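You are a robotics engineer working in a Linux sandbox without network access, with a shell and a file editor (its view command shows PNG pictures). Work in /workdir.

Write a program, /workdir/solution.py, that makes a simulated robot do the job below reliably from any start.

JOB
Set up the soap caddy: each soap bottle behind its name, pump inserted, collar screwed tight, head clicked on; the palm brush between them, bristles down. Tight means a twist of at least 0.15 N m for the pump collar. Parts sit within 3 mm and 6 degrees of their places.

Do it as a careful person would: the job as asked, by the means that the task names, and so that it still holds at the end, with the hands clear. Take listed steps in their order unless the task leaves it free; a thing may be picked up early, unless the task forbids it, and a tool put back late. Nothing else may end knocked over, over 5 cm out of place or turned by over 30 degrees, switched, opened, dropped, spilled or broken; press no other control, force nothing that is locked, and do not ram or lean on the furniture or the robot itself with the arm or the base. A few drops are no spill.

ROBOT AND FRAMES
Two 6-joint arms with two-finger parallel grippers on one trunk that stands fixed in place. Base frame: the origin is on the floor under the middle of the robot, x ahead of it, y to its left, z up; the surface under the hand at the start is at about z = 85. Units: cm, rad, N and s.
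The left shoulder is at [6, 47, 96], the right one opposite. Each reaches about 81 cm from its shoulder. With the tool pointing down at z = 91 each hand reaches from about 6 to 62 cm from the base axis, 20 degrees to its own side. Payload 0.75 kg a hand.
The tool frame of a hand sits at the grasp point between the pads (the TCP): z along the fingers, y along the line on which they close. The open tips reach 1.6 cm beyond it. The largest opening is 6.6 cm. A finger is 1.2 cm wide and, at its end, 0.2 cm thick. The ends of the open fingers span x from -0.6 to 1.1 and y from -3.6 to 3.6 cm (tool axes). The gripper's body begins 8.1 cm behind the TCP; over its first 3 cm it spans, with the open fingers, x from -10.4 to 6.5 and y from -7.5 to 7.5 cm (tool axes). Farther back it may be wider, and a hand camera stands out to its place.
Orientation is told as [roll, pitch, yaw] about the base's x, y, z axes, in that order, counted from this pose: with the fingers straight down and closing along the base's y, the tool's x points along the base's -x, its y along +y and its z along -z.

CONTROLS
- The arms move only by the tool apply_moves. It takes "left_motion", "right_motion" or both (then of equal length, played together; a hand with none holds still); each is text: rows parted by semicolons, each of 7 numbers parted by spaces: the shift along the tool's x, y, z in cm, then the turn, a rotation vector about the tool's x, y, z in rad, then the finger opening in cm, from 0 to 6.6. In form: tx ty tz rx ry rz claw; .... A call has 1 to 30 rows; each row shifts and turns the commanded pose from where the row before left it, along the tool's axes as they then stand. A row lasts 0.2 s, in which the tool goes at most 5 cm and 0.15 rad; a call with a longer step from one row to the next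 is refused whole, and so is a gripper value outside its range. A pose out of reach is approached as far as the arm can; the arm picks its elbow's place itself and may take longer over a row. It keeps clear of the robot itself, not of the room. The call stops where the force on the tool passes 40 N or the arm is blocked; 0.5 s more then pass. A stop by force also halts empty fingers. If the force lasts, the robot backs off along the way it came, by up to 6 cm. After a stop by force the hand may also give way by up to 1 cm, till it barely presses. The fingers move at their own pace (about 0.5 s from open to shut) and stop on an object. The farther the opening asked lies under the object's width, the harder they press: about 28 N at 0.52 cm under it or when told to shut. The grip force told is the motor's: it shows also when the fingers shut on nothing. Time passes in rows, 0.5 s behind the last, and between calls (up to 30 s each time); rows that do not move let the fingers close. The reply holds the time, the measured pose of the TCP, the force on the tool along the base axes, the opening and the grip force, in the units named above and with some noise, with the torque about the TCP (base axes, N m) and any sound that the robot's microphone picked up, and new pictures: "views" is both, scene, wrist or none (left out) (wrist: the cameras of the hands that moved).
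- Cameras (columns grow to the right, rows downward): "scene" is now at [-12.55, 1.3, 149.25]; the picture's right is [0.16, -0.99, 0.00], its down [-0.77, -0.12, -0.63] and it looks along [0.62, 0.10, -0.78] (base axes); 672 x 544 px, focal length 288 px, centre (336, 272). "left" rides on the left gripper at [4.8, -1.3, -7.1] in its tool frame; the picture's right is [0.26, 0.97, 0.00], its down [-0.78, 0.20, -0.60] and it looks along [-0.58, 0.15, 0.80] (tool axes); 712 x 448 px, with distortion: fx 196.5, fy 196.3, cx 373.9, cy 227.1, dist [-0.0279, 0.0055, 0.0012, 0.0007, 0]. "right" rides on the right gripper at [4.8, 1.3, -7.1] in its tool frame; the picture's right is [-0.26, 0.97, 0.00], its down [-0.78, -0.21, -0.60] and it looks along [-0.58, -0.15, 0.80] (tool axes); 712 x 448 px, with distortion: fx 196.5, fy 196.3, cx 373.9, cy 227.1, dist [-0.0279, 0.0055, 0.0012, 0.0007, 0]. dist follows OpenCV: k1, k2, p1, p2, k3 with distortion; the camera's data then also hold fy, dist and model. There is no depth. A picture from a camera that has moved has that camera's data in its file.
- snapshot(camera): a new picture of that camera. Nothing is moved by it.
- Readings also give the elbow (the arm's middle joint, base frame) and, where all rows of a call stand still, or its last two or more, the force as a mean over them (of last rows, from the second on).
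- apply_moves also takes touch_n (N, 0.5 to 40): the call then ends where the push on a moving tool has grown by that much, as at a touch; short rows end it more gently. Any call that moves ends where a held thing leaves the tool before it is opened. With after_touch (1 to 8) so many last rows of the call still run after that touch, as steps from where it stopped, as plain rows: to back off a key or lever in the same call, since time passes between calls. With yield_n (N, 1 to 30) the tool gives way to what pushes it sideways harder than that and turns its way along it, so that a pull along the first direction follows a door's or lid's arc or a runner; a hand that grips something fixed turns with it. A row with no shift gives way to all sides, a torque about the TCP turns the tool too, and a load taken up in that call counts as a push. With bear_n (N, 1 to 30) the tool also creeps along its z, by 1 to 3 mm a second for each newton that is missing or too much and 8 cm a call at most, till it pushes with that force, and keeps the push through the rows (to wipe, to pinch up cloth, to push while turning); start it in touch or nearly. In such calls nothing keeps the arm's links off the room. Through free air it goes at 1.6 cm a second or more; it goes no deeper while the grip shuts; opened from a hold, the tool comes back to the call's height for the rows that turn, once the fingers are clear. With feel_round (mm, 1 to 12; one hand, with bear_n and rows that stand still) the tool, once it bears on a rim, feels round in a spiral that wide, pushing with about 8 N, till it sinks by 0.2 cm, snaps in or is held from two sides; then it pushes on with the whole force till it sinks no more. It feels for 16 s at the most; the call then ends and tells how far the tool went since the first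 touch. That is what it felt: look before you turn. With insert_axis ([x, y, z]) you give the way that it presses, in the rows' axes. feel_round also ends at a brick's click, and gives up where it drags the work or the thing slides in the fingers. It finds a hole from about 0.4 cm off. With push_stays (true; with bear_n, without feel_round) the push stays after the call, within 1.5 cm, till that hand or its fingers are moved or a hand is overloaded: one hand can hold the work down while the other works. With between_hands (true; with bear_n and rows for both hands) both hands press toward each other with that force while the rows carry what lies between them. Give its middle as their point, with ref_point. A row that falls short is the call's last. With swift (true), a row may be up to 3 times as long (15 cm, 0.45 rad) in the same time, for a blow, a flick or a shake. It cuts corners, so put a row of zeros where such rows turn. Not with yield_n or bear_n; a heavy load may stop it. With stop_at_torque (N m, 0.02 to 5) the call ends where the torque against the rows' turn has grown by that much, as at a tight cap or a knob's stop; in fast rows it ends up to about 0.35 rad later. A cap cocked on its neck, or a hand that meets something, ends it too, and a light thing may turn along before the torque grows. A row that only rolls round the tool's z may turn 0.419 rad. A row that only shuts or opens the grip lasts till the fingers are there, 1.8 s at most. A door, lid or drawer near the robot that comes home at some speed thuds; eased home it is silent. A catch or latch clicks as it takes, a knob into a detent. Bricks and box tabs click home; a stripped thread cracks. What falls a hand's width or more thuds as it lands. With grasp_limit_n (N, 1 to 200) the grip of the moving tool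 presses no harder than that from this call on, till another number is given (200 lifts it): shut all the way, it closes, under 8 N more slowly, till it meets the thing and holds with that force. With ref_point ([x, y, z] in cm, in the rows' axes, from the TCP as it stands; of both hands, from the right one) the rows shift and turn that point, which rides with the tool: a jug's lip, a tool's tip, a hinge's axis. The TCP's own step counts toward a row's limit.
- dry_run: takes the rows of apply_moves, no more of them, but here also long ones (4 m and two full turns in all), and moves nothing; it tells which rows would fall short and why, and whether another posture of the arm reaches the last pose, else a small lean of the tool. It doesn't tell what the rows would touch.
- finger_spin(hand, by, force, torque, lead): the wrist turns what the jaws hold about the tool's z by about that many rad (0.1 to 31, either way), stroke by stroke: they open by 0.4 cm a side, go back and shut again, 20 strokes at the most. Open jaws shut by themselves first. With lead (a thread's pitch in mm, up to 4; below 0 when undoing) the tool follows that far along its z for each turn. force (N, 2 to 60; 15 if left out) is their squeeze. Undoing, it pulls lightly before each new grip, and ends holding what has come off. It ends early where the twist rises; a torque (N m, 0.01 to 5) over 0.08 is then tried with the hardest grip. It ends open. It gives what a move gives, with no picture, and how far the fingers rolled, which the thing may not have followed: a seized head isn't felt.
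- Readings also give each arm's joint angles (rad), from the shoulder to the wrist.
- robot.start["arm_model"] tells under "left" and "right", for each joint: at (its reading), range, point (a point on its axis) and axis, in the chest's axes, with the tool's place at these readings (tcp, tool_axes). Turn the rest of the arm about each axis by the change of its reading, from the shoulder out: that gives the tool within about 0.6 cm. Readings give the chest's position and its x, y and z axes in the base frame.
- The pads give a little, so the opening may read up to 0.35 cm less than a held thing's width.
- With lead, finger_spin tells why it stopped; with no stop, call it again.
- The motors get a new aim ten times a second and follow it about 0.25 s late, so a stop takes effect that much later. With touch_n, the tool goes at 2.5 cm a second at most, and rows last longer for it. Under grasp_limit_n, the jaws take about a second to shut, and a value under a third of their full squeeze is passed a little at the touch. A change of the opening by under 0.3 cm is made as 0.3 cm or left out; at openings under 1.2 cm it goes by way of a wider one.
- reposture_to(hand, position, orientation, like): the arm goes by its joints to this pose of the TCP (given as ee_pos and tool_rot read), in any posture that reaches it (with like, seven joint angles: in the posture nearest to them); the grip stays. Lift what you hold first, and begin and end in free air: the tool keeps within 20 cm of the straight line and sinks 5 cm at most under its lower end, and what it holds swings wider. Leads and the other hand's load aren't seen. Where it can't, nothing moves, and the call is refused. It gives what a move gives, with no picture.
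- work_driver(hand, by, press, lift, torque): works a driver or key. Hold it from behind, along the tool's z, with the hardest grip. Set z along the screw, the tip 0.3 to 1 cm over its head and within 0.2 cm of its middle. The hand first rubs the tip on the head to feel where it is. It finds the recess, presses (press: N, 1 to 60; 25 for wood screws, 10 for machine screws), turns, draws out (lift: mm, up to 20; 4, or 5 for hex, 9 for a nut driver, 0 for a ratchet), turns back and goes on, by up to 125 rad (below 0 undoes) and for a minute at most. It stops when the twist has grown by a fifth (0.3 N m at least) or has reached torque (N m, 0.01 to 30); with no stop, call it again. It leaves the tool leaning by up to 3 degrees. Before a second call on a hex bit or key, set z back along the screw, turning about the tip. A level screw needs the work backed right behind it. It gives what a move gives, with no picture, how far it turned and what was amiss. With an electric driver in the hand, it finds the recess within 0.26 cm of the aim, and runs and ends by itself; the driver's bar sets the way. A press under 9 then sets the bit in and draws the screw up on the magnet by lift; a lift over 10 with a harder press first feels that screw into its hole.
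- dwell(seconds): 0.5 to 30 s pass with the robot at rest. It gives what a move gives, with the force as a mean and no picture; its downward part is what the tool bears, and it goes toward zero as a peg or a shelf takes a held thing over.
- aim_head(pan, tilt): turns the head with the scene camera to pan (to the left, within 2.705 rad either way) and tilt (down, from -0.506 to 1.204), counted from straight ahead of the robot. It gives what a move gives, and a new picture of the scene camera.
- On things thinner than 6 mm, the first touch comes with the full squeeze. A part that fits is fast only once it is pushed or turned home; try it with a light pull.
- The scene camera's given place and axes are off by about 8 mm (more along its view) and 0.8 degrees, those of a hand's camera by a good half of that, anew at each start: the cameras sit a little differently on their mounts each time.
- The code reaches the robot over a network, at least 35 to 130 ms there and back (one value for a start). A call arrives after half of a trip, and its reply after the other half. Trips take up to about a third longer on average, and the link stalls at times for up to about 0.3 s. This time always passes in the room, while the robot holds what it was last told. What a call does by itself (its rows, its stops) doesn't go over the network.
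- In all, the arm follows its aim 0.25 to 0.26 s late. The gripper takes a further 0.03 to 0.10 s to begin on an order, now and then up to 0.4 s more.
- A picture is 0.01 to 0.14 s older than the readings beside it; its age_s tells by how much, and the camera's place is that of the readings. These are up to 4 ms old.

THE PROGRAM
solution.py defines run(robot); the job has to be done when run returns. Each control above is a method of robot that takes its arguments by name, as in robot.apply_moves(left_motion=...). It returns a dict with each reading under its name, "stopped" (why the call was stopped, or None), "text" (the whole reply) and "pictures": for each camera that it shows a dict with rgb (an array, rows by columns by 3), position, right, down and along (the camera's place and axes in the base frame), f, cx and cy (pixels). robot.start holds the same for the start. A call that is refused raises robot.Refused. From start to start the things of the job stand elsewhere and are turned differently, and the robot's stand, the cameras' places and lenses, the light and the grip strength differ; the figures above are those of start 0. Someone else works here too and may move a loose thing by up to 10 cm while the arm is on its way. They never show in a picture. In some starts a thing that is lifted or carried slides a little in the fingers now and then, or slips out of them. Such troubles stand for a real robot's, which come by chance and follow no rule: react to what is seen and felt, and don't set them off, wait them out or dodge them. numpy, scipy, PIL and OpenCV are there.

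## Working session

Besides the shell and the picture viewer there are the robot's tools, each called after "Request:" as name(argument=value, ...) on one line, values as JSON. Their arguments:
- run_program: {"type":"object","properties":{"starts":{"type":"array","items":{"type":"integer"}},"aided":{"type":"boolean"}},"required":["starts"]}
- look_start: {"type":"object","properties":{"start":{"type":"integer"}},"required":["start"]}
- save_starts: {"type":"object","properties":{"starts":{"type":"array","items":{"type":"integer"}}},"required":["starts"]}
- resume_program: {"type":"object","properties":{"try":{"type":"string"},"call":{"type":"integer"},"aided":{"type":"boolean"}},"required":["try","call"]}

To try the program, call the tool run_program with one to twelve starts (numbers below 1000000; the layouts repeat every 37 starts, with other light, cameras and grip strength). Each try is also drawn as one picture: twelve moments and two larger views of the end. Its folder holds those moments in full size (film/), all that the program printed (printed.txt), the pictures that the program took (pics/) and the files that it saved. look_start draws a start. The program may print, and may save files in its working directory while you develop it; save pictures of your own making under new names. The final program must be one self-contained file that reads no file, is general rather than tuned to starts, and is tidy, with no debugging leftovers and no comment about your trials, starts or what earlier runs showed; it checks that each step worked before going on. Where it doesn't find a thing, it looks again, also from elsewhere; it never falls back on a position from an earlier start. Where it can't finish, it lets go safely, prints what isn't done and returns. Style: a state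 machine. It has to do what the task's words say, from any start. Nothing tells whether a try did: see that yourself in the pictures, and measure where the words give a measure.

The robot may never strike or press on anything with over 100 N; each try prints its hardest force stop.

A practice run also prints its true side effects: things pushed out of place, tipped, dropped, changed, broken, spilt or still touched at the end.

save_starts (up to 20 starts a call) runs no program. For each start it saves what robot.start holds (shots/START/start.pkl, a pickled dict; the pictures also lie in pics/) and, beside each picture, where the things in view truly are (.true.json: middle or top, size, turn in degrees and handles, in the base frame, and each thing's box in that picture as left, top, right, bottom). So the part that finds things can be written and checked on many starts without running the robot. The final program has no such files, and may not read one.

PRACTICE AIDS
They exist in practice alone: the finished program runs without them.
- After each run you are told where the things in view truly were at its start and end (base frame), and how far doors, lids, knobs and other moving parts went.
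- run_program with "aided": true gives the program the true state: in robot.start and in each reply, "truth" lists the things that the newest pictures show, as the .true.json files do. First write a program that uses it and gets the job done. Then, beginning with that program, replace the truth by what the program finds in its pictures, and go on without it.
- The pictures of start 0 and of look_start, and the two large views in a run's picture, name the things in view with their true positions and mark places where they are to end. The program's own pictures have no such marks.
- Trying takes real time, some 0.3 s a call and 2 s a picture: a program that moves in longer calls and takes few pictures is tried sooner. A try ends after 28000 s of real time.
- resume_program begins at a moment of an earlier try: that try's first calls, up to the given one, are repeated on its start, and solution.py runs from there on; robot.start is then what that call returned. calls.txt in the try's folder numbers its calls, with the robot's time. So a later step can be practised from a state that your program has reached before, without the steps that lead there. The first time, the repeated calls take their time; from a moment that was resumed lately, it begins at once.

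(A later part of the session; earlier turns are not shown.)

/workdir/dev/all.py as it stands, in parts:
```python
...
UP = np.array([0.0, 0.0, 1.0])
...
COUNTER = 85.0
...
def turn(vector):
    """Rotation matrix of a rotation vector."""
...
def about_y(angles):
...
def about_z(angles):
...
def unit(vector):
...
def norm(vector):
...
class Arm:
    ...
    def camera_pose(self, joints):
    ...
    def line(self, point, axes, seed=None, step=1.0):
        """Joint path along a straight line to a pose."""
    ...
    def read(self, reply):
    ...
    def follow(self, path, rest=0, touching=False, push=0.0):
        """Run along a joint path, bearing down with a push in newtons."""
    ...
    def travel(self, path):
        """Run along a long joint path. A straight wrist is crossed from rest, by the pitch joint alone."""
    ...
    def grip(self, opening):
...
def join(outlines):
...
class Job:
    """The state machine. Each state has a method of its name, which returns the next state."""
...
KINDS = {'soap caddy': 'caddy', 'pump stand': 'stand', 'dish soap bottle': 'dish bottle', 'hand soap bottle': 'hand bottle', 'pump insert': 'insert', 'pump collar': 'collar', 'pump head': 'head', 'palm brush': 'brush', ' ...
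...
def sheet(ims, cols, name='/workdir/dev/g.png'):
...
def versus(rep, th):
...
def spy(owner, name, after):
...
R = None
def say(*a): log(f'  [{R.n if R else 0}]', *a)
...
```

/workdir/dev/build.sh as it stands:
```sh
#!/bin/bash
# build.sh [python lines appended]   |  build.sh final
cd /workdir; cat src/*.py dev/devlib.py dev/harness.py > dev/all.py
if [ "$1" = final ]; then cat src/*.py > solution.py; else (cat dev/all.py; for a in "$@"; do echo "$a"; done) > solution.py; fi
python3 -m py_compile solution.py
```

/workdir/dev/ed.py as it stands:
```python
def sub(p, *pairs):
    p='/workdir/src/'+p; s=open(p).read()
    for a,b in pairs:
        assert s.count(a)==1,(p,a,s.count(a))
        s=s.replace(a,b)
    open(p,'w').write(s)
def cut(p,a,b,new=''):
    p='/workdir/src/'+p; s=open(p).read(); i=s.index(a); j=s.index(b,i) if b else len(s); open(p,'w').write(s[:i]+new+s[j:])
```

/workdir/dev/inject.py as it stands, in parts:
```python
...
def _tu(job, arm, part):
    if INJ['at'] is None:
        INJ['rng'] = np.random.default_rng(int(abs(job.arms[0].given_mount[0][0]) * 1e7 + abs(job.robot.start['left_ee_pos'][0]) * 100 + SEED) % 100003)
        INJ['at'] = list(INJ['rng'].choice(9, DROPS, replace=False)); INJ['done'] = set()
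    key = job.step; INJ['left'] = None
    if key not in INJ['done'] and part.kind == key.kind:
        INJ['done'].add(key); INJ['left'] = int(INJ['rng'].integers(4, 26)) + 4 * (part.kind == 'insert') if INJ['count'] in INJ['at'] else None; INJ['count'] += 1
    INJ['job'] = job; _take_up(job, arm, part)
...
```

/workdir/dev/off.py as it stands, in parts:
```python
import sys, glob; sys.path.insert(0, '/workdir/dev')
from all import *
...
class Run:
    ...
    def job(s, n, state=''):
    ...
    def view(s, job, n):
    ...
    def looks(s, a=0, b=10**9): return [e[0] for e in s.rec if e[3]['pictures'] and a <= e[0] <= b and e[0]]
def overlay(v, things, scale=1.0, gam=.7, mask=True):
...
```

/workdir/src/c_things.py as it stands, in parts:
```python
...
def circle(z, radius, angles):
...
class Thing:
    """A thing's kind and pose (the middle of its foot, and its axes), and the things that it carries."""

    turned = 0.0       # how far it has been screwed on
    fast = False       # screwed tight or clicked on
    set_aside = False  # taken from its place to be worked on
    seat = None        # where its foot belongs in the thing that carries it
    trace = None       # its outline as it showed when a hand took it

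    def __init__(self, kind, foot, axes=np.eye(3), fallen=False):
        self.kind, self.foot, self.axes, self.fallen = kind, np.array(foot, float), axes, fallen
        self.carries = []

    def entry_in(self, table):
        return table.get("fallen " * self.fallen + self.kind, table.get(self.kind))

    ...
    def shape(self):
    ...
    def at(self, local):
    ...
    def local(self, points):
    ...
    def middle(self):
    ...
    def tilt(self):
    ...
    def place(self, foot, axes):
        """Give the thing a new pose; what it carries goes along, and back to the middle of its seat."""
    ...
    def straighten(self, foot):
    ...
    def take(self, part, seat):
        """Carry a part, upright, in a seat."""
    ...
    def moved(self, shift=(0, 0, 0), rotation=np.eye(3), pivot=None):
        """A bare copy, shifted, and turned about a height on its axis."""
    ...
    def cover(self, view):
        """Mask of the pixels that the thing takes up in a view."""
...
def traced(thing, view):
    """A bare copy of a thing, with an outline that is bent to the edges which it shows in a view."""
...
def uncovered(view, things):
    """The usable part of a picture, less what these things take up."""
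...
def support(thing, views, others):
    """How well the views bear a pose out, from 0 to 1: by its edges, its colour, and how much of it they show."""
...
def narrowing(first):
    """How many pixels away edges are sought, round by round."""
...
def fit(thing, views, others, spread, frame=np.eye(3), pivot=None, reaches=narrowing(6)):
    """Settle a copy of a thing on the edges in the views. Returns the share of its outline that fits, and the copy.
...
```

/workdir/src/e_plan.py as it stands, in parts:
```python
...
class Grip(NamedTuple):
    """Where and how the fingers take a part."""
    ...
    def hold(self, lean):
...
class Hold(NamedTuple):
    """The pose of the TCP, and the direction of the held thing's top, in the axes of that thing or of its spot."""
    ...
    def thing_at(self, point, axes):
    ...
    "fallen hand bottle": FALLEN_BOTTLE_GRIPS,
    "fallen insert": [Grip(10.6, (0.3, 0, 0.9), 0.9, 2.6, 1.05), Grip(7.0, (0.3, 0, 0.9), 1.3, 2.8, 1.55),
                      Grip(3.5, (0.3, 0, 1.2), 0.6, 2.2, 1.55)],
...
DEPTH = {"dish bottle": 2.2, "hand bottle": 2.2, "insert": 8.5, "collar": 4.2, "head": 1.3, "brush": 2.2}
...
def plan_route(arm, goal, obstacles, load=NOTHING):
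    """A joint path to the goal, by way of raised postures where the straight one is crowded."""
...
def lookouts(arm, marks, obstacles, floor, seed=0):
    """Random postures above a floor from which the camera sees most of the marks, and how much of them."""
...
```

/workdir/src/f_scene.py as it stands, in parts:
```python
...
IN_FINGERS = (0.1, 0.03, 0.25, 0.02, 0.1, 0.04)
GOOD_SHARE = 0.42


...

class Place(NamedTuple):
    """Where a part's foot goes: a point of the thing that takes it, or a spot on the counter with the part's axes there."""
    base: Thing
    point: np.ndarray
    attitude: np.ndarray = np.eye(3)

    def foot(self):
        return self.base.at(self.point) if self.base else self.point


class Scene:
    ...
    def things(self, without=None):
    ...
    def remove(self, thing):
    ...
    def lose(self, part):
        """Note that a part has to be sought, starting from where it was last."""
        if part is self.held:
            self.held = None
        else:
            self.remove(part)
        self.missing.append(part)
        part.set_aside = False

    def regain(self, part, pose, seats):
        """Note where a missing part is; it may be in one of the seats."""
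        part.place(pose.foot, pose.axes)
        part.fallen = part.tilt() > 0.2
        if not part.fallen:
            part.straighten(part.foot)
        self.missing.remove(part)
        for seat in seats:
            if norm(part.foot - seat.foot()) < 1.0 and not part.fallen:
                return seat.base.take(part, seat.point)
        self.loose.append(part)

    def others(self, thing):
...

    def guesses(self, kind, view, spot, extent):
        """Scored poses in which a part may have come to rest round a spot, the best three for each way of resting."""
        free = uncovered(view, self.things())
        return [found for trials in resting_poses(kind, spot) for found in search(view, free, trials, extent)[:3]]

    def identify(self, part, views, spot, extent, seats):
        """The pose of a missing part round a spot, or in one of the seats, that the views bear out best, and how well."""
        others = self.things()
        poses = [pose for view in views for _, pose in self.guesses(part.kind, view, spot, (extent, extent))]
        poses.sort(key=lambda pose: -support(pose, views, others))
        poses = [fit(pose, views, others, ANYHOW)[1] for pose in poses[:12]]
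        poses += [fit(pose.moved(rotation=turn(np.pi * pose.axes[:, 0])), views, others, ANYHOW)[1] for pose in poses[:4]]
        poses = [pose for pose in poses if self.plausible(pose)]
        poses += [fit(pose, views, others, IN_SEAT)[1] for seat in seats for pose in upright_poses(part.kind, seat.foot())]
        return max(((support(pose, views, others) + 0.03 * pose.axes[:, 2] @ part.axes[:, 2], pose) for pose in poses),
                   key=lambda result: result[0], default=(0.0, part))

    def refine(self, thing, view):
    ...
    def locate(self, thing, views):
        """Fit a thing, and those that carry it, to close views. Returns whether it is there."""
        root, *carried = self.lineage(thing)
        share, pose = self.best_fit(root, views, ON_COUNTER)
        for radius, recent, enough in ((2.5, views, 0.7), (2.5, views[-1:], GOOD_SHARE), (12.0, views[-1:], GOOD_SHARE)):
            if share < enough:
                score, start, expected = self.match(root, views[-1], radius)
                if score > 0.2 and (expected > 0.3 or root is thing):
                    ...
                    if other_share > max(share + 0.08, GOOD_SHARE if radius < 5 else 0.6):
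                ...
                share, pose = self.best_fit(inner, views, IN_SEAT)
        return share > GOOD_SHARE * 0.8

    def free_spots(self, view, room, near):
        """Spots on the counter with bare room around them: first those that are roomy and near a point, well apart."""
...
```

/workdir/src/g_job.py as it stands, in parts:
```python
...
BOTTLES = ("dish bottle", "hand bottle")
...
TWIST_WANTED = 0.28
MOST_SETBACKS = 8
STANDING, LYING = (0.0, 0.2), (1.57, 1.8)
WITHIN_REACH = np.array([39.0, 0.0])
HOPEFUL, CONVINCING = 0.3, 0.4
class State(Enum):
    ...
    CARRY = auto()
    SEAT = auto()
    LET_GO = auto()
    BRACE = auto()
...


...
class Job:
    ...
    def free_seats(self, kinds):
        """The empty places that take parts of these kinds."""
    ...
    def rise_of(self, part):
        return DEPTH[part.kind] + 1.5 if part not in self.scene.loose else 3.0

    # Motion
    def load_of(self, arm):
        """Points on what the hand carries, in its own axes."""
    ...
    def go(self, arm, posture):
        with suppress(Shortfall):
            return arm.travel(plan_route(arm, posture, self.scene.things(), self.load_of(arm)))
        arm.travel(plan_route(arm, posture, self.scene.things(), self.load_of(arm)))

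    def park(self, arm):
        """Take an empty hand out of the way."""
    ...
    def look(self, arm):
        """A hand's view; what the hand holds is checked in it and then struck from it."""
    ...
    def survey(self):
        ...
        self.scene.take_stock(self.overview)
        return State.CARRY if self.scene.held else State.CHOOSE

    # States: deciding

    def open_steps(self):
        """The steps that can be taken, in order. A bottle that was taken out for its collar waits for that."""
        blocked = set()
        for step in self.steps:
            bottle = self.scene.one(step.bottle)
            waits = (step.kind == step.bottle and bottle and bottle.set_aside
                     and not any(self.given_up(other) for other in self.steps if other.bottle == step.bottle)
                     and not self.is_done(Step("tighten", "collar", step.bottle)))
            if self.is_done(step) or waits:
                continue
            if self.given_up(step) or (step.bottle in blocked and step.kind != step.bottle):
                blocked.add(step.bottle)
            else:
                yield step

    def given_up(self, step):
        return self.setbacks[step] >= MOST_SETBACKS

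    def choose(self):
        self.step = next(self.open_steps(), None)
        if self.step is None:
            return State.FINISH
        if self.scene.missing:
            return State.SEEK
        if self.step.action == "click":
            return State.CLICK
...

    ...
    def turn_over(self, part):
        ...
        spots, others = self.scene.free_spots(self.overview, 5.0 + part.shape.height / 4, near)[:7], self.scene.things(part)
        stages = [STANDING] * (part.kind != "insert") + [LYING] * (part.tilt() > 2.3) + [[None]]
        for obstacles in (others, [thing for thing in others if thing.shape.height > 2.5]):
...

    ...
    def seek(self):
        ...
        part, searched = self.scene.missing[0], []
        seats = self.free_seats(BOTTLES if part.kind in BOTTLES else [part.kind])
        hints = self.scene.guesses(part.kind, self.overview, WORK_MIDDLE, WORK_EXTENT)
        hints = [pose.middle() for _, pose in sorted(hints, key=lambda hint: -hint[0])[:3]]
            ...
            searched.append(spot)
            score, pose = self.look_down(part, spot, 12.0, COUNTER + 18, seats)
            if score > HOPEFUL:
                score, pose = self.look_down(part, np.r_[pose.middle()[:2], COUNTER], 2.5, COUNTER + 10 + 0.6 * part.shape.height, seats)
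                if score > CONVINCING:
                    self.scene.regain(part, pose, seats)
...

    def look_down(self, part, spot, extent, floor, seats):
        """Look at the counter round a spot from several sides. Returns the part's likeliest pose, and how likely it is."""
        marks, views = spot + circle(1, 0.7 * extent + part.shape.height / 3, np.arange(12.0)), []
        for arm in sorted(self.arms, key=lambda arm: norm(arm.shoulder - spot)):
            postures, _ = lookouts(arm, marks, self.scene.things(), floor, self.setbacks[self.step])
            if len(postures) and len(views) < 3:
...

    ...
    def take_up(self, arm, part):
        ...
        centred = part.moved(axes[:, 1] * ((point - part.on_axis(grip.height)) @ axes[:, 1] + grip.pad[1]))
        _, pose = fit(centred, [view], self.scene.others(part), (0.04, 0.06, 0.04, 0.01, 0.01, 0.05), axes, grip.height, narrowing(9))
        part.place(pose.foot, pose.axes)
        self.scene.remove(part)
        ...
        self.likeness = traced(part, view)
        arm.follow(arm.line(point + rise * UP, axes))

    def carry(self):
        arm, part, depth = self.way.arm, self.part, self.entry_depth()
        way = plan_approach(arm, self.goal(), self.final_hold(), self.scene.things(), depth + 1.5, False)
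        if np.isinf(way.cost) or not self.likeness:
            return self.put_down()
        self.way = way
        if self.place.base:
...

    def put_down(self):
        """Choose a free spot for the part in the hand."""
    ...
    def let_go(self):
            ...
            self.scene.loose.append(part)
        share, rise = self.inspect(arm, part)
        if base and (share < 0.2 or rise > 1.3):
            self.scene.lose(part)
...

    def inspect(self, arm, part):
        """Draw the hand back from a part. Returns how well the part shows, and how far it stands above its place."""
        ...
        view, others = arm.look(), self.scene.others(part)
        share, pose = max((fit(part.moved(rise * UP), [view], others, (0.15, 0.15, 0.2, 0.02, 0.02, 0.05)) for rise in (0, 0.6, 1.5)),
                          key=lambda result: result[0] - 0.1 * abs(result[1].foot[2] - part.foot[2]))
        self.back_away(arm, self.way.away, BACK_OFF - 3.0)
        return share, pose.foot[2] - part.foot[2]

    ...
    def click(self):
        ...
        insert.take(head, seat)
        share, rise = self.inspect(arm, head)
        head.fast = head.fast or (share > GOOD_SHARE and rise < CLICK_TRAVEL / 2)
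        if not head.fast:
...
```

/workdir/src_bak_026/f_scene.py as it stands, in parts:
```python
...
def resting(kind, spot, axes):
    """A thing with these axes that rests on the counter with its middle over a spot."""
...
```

```bash
cd /workdir && cp -r src src_bak_030 && cat > dev/e1.py <<'E'
import sys; sys.path.insert(0,'/workdir/dev')
from ed import *
sub('c_things.py',
('''    seat = None        # where its foot belongs in the thing that carries it
''','''    unseen = 0         # how many close looks in a row have missed it
    seat = None        # where its foot belongs in the thing that carries it
'''))
sub('e_plan.py',
('Grip(10.6, (0.3, 0, 0.9), 0.9, 2.6, 1.05)','Grip(10.6, (0.3, 0, 0.9), 0.9, 2.6, 0.85)'))
sub('f_scene.py',
('''class Place(NamedTuple):''','''def askew_poses(seat):
    """The poses in which an insert may hang askew in a hole of its stand."""
    insert = Thing("insert", seat.foot() + 2.8 * UP, fallen=True)
    return [insert.moved(rotation=about_z(yaw) @ about_y(tip), pivot=5.7)
            for yaw in np.radians(range(0, 360, 15)) for tip in (0.2, 0.32, 0.44, 0.56)]


class Place(NamedTuple):'''),
('''        part.set_aside = False

''','''        part.set_aside, part.unseen = False, 0

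'''),
('''        """Note where a missing part is; it may be in one of the seats."""
        part.place(pose.foot, pose.axes)
        part.fallen = part.tilt() > 0.2
        if not part.fallen:
            part.straighten(part.foot)
        self.missing.remove(part)
        for seat in seats:
            if norm(part.foot - seat.foot()) < 1.0 and not part.fallen:
                return seat.base.take(part, seat.point)
        self.loose.append(part)
''','''        """Note where a missing part is. It has fallen unless it stands in one of the seats or on the counter."""
        part.place(pose.foot, pose.axes)
        self.missing.remove(part)
        for seat in seats:
            if norm(part.foot - seat.foot()) < 1.0 and part.tilt() < 0.2:
                return seat.base.take(part, seat.point)
        part.fallen = part.tilt() > 0.2 or part.foot[2] > COUNTER + 1
        if not part.fallen:
            part.straighten(part.foot)
        self.loose.append(part)
'''),
('''    def guesses(self, kind, view, spot, extent):
        """Scored poses in which a part may have come to rest round a spot, the best three for each way of resting."""
        free = uncovered(view, self.things())
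        return''','''    def guesses(self, kind, view, spot, extent, ledge=None):
        """Scored poses in which a part may have come to rest round a spot, on the counter or on top of a ledge."""
        free, spot = uncovered(view, self.others(ledge)), np.r_[spot[:2], COUNTER]
        if ledge:
            top = ledge.at(ledge.shape.skin[ledge.shape.skin[:, 2] > ledge.shape.height - 0.1])
            free *= view.cover(np.vstack([top + shift for shift in circle(2.0, 3.0, np.arange(6.0))] + [top]), 2)
            spot[2] = top[0, 2]
        return'''),
('''        others = self.things()
        poses = [pose for view in views for _, pose in self.guesses(part.kind, view, spot, (extent, extent))]
''','''        others = self.things()
        ledges = [thing for thing in self.loose if thing.kind in ("caddy", "stand")
                  and norm((thing.foot - spot)[:2]) < thing.shape.radius + extent]
        poses = [pose for view, ledge in product(views, [None] + ledges)
                 for _, pose in self.guesses(part.kind, view, spot, (extent, extent), ledge)]
        poses += [pose for seat in seats if seat.base in ledges and part.kind == "insert" for pose in askew_poses(seat)]
'''),
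('''        return share > GOOD_SHARE * 0.8

''','''        thing.unseen = 0 if share > GOOD_SHARE * 0.8 else thing.unseen + 1
        return not thing.unseen

'''))
sub('g_job.py',
('MOST_SETBACKS = 8\n','MOST_SETBACKS, MOST_MISSES = 8, 4\n'),
('    SEAT = auto()\n','    GAUGE = auto()\n    SEAT = auto()\n'),
('''        return DEPTH[part.kind] + 1.5 if part not in self.scene.loose else 3.0
''','''        seated = part not in self.scene.loose or (part.kind == "insert" and part.tilt() < STEEP)
        return DEPTH[part.kind] + 1.5 if seated else 3.0
'''),
('''STANDING, LYING = (0.0, 0.2), (1.57, 1.8)
''','''STANDING, LYING, STEEP = (0.0, 0.2), (1.57, 1.8), 0.8
'''),
('''        with suppress(Shortfall):
            return arm.travel(plan_route(arm, posture, self.scene.things(), self.load_of(arm)))
        arm.travel(plan_route(arm, posture, self.scene.things(), self.load_of(arm)))
''','''        obstacles, load = self.scene.things(), self.load_of(arm)
        if self.scene.held and not len(load):
            obstacles.append(self.scene.held)
        with suppress(Shortfall):
            return arm.travel(plan_route(arm, posture, obstacles, load))
        arm.travel(plan_route(arm, posture, obstacles, load))
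'''),
('''        if self.scene.missing:
            return State.SEEK
        if self.step.action''','''        for thing in reversed(self.scene.things()):
            if thing.unseen >= MOST_MISSES and thing.kind != "caddy":
                self.scene.lose(thing)
        if self.scene.missing:
            return State.SEEK
        if self.step.action'''),
('''[LYING] * (part.tilt() > 2.3) + [[None]]''','''[LYING] * (abs(part.tilt() - np.pi / 2) > 0.7) + [[None]]'''),
('''        seats = self.free_seats(BOTTLES if part.kind in BOTTLES else [part.kind])
''','''        seats = self.free_seats(self.holes if part.kind in self.holes else [part.kind])
'''),
('''            score, pose = self.look_down(part, spot, 12.0, COUNTER + 18, seats)
            if score > HOPEFUL:
                score, pose = self.look_down(part, np.r_[pose.middle()[:2], COUNTER], 2.5, COUNTER + 10 + 0.6 * part.shape.height, seats)
''','''            score, pose = self.look_down(part, spot, 12.0, 18.0, seats)
            if score > HOPEFUL:
                score, pose = self.look_down(part, pose.middle() - UP, 2.5, 10 + 0.6 * part.shape.height, seats)
'''),
('''    def look_down(self, part, spot, extent, floor, seats):
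        """Look at the counter round a spot from several sides. Returns the part's likeliest pose, and how likely it is."""
        marks, views = spot + circle(1, 0.7 * extent + part.shape.height / 3, np.arange(12.0)), []
''','''    def look_down(self, part, spot, extent, height, seats):
        """Look round a spot from several sides. Returns how likely the part's likeliest pose is, and that pose."""
        rings = (1.0, 0.7 * extent + part.shape.height / 3, np.arange(12.0)), (part.shape.height, 2.0, np.arange(6.0))
        marks, views = spot + np.vstack([circle(*ring) for ring in rings]), []
'''),
('''self.scene.things(), floor, self.setbacks[self.step])''','''self.scene.things(), spot[2] + height, self.setbacks[self.step])'''),
('''        _, pose = fit(centred, [view], self.scene.others(part), (0.04, 0.06, 0.04, 0.01, 0.01, 0.05), axes, grip.height, narrowing(9))
''','''        spread = (0.1, 0.1, 0.1, 0.06, 0.01, 0.06) if part.fallen else (0.04, 0.06, 0.04, 0.01, 0.01, 0.05)
        _, pose = fit(centred, [view], self.scene.others(part), spread, axes, grip.height, narrowing(9))
'''),
('''        arm.follow(arm.line(point + rise * UP, axes))

''','''        arm.follow(arm.line(point + rise * (part.axes[:, 2] if part.fallen and part.tilt() < STEEP else UP), axes))

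'''),
('''        if np.isinf(way.cost) or not self.likeness:
            return self.put_down()
''','''        if np.isinf(way.cost) or not self.likeness or (self.place.base and self.place.base.unseen >= MOST_MISSES):
            return self.put_down()
'''),
('''                return State.CARRY
        return State.SEAT

''','''                return State.CARRY
        return State.GAUGE if self.place.base and part.fallen else State.SEAT

    def gauge(self):
        """Measure from the side, with the other hand's camera, how a part that was taken up lying hangs in the fingers."""
        arm, other, part, pivot = self.way.arm, self.way.arm.partner, self.part, self.hold.grip.height
        views, (point, axes), others = [arm.look()], arm.pose(), self.scene.things()
        part.place(*self.hold.thing_at(point, axes))
        postures, shares = lookouts(other, part.at(part.shape.skin[::8]), others + [part], point[2] - 6, self.setbacks[self.step])
        if len(postures):
            sights = unit(other.camera_pose(postures)[0] - part.middle())
            self.go(other, postures[np.argmax(shares * np.abs(sights @ axes[:, 1]))])
            views.append(other.look())
            self.park(other)
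            starts = [part.moved(rotation=turn(swing * axes[:, 1]), pivot=pivot) for swing in np.arange(-0.5, 0.51, 0.1)]
            poses = [fit(start, views, others, SWUNG, axes, pivot, narrowing(9))[1] for start in starts]
            score, pose = max(((support(pose, views[1:], others), pose) for pose in poses), key=first_item)
            if score > HOPEFUL:
                part.place(pose.foot, pose.axes)
                self.hold, self.likeness = Hold(self.hold.grip, part.local(point), part.axes.T @ axes), traced(part, views[0])
        part.fallen = False
        return State.CARRY

'''),
('''        share, rise = self.inspect(arm, part)
        if base and (share < 0.2 or rise > 1.3):''','''        score, rise = self.inspect(arm, part)
        if base and (score < 0.22 or rise > 1.3):'''),
('''        share, pose = max((fit(part.moved(rise''','''        _, pose = max((fit(part.moved(rise'''),
('''        return share, pose.foot[2] - part.foot[2]''','''        return support(pose, [view], others), pose.foot[2] - part.foot[2]'''),
('''        share, rise = self.inspect(arm, head)
        head.fast = head.fast or (share > GOOD_SHARE and''','''        score, rise = self.inspect(arm, head)
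        head.fast = head.fast or (score > CONVINCING and'''),
)
sub('f_scene.py',('GOOD_SHARE = 0.42\n','SWUNG = (0.25, 0.25, 0.25, 0.05, 0.1, 0.05)\nGOOD_SHARE = 0.42\n'))
E
python3 dev/e1.py && bash dev/build.sh && cat > dev/y4.py <<'E'
# replay the looks of a seek: y4.py run start call [groups]
from off import *
r=Run(int(sys.argv[1]),sys.argv[2]); a=int(sys.argv[3]); j=r.job(a,'SEEK'); part=j.scene.missing[0]
seats=j.free_seats(j.holes if part.kind in j.holes else [part.kind])
L=r.looks(a+1,a+60); spot=np.r_[part.middle()[:2],COUNTER]
known=[t for t in j.scene.things() if t.kind==part.kind]
print([(t['centre'],t.get('tilt')) for k in L[:4] for t in r.by[k][3]['truth'] if KINDS.get(t['name'])==part.kind and all(norm(np.array(t['centre'])-q.middle())>2.5 for q in known)][:1])
for g in range(int(sys.argv[4]) if len(sys.argv)>4 else 1):
    views=[r.view(j,n) for n in L[4*g:4*g+4]]; t0=time.time()
    if g: 
        ps=np.array([v.position+v.axes[:,2]*(v.position[2]-85)/-v.axes[2,2] for v in views]); spot=np.r_[ps.mean(0)[:2],85]
    score,pose=j.scene.identify(part,views,spot,12.0,seats)
    print(L[4*g:4*g+4],spot.round(0),round(score,2),pose.middle().round(1),round(np.degrees(pose.tilt())),'%.0f s'%(time.time()-t0))
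    if not g: sheet([overlay(v,j.scene.things()+[pose]) for v in views],2)
E
cd dev; python3 y4.py 30 5 303 3; python3 y4.py 30 9 98 3; python3 y4.py 30 10 134 4
```

```text
[([52.3, -21.1, 94.4], 25)]
[305, 307, 309, 311] [ 52. -19.  85.] 0.58 [ 51.9 -20.5  94.5] 24 51 s
[314, 316, 318, 320] [72. 69. 85.] 0.29 [67.6 60.3 87. ] 111 25 s
[322, 324, 327, 329] [ -2. -28.  85.] 0.03 [51.7 -0.8 94.9] 0 4 s
[([47.5, -9.7, 88.7], 90)]
[100, 102, 104, 106] [ 51. -15.  85.] 0.71 [47.9 -9.9 88.8] 90 45 s
[109, 112, 114, 116] [77. 78. 85.] 0.3 [88.5 77.9 88. ] 118 25 s
[118, 121, 124, 126] [66. 69. 85.] 0.37 [59.2 65.8 85.3] 86 26 s
[([45.7, 3.8, 88.9], 0)]
[136, 138, 140, 142] [48.  5. 85.] 0.64 [45.4  4.1 88.9] 1 7 s
[144, 146, 148, 150] [117.  23.  85.] 0.16 [111.3  10.   86.1] 1 4 s
[153, 156, 159, 161] [87.  4. 85.] 0.21 [82.   5.8 86.9] 91 5 s
[163, 165, 167, 169] [87. 52. 85.] 0.25 [81.7 46.7 86.8] 89 5 s
```

```bash
cd /workdir/dev && cat > y5.py <<'E'
# false positives: seek a kind that is not missing, in the first looks of each seek
from off import *
for d in sorted(glob.glob('/workdir/runs/030_start*'))[int(sys.argv[1])::2]:
    r=Run(30,d.split('start')[1])
    for a in [k for k,f in r.jobs if 'SEEK' in f][:2]:
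        j=r.job(a,'SEEK'); part=j.scene.missing[0]; L=r.looks(a+1,a+60); spot=np.r_[part.middle()[:2],COUNTER]
        views=[r.view(j,n) for n in L[:4]]; out=[]
        for kind in ('insert','head','collar'):
            seats=j.free_seats([kind]); score,pose=j.scene.identify(Thing(kind,spot),views,spot,12.0,seats)
            out.append(f"{kind}{'*'*(kind==part.kind)} {score:.2f} z{pose.middle()[2]:.0f} t{np.degrees(pose.tilt()):.0f}")
        print(d[-7:],a,part.kind,spot[:2].round(0),' | '.join(out),flush=True)
E
(OMP_NUM_THREADS=1 python3 y5.py 0 > y5a.txt 2>&1 &) ; OMP_NUM_THREADS=1 timeout 570 python3 y5.py 1 > y5b.txt 2>&1; cat y5a.txt y5b.txt
```

```text
_start0 99 insert [ 52. -10.] insert* 0.63 z86 t83 | head 0.33 z86 t0 | collar 0.25 z89 t4
start10 134 collar [48.  5.] insert 0.23 z89 t85 | head 0.24 z89 t1 | collar* 0.64 z89 t1
start10 388 insert [48. -5.] insert* 0.35 z88 t86 | head 0.33 z86 t90 | collar 0.63 z89 t1
_start4 495 head [ 45. -11.] insert 0.32 z89 t81 | head* 0.24 z89 t1 | collar 0.25 z90 t92
_start4 545 head [34. 11.] insert 0.25 z89 t85 | head* 0.80 z86 t89 | collar 0.28 z86 t176
_start6 75 dish bottle [37. 13.] insert 0.27 z91 t69 | head 0.65 z86 t0 | collar 0.68 z86 t3
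_start6 446 collar [39. 21.] insert 0.39 z89 t81 | head 0.31 z89 t91 | collar* 0.23 z89 t6
_start1 66 dish bottle [40.  8.] insert 0.23 z91 t66 | head 0.31 z89 t1 | collar 0.24 z89 t9
_start1 137 dish bottle [40. 40.] insert 0.09 z88 t72 | head 0.10 z86 t2 | collar 0.09 z86 t1
_start2 143 collar [50.  4.] insert 0.29 z89 t86 | head 0.28 z89 t3 | collar* 0.76 z86 t2
_start2 311 hand bottle [42. 16.] insert 0.19 z89 t98 | head 0.29 z89 t1 | collar 0.18 z90 t88
_start5 303 insert [ 52. -19.] insert* 0.58 z94 t24 | head 0.20 z95 t1 | collar 0.19 z96 t1
_start5 438 insert [52.  8.] insert* 0.26 z88 t83 | head 0.30 z89 t92 | collar 0.33 z90 t85
_start7 359 collar [35. 20.] insert 0.24 z89 t85 | head 0.29 z89 t89 | collar* 0.81 z86 t0
_start7 551 head [75. 59.] insert 0.25 z86 t85 | head* 0.24 z86 t2 | collar 0.15 z87 t90
_start9 98 insert [ 51. -15.] insert* 0.71 z89 t90 | head 0.83 z86 t1 | collar 0.37 z86 t2
_start9 463 hand bottle [41. 19.] insert 0.20 z86 t94 | head 0.20 z86 t91 | collar 0.11 z87 t90
```

```bash
cd /workdir && cat > dev/e2.py <<'E'
import sys; sys.path.insert(0,'/workdir/dev')
from ed import *
sub('f_scene.py',
('''        return max(((support(pose, views, others) + 0.03 * pose.axes[:, 2] @ part.axes[:, 2], pose) for pose in poses),
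                   key=lambda result: result[0], default=(0.0, part))
''','''
        def score(pose):
            perched = pose.fallen and pose.at(pose.shape.skin)[:, 2].min() > COUNTER + 2
            return support(pose, views, others) + 0.03 * pose.axes[:, 2] @ part.axes[:, 2] - 0.1 * perched
        return max(((score(pose), pose) for pose in poses), key=first_item, default=(0.0, part))
'''))
E
python3 dev/e2.py
python3 - <<'E'
s=open('/workdir/dev/inject.py').read()
s=s.replace("INJ['rng'].choice(9, DROPS, replace=False)","INJ['rng'].choice(9, DROPS, replace=False, p=np.array(WEIGHTS) / sum(WEIGHTS))")
s+='''WEIGHTS = [1, 5, 1, 1, 5, 1, 2, 2, 4]
_seek, LOST = Job.seek, []
def _s(job):
    try: return _seek(job)
    except Setback as e:
        if 'in sight' in str(e): LOST.append(1)
        raise
Job.seek = _s
spy(Scene, 'identify', lambda r, s, part, views, spot, extent, seats: say('identify', part.kind, len(views), spot.round(0), extent, round(r[0], 2), r[1].middle().round(1), 'tilt %.0f' % np.degrees(r[1].tilt())))
spy(Job, 'gauge', lambda r, j: say('gauge', versus(R.seen, j.part), 'tilt %.1f' % np.degrees(j.part.tilt())))
STOP = lambda job, st: len(LOST) >= 1 or sum(job.setbacks.values()) >= 20
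VERBOSE = False
'''
open('/workdir/dev/inject.py','w').write(s)
E
bash dev/build.sh "$(cat dev/inject.py)" "DROPS, SEED = 3, 1"
```

```text
(no output)
```

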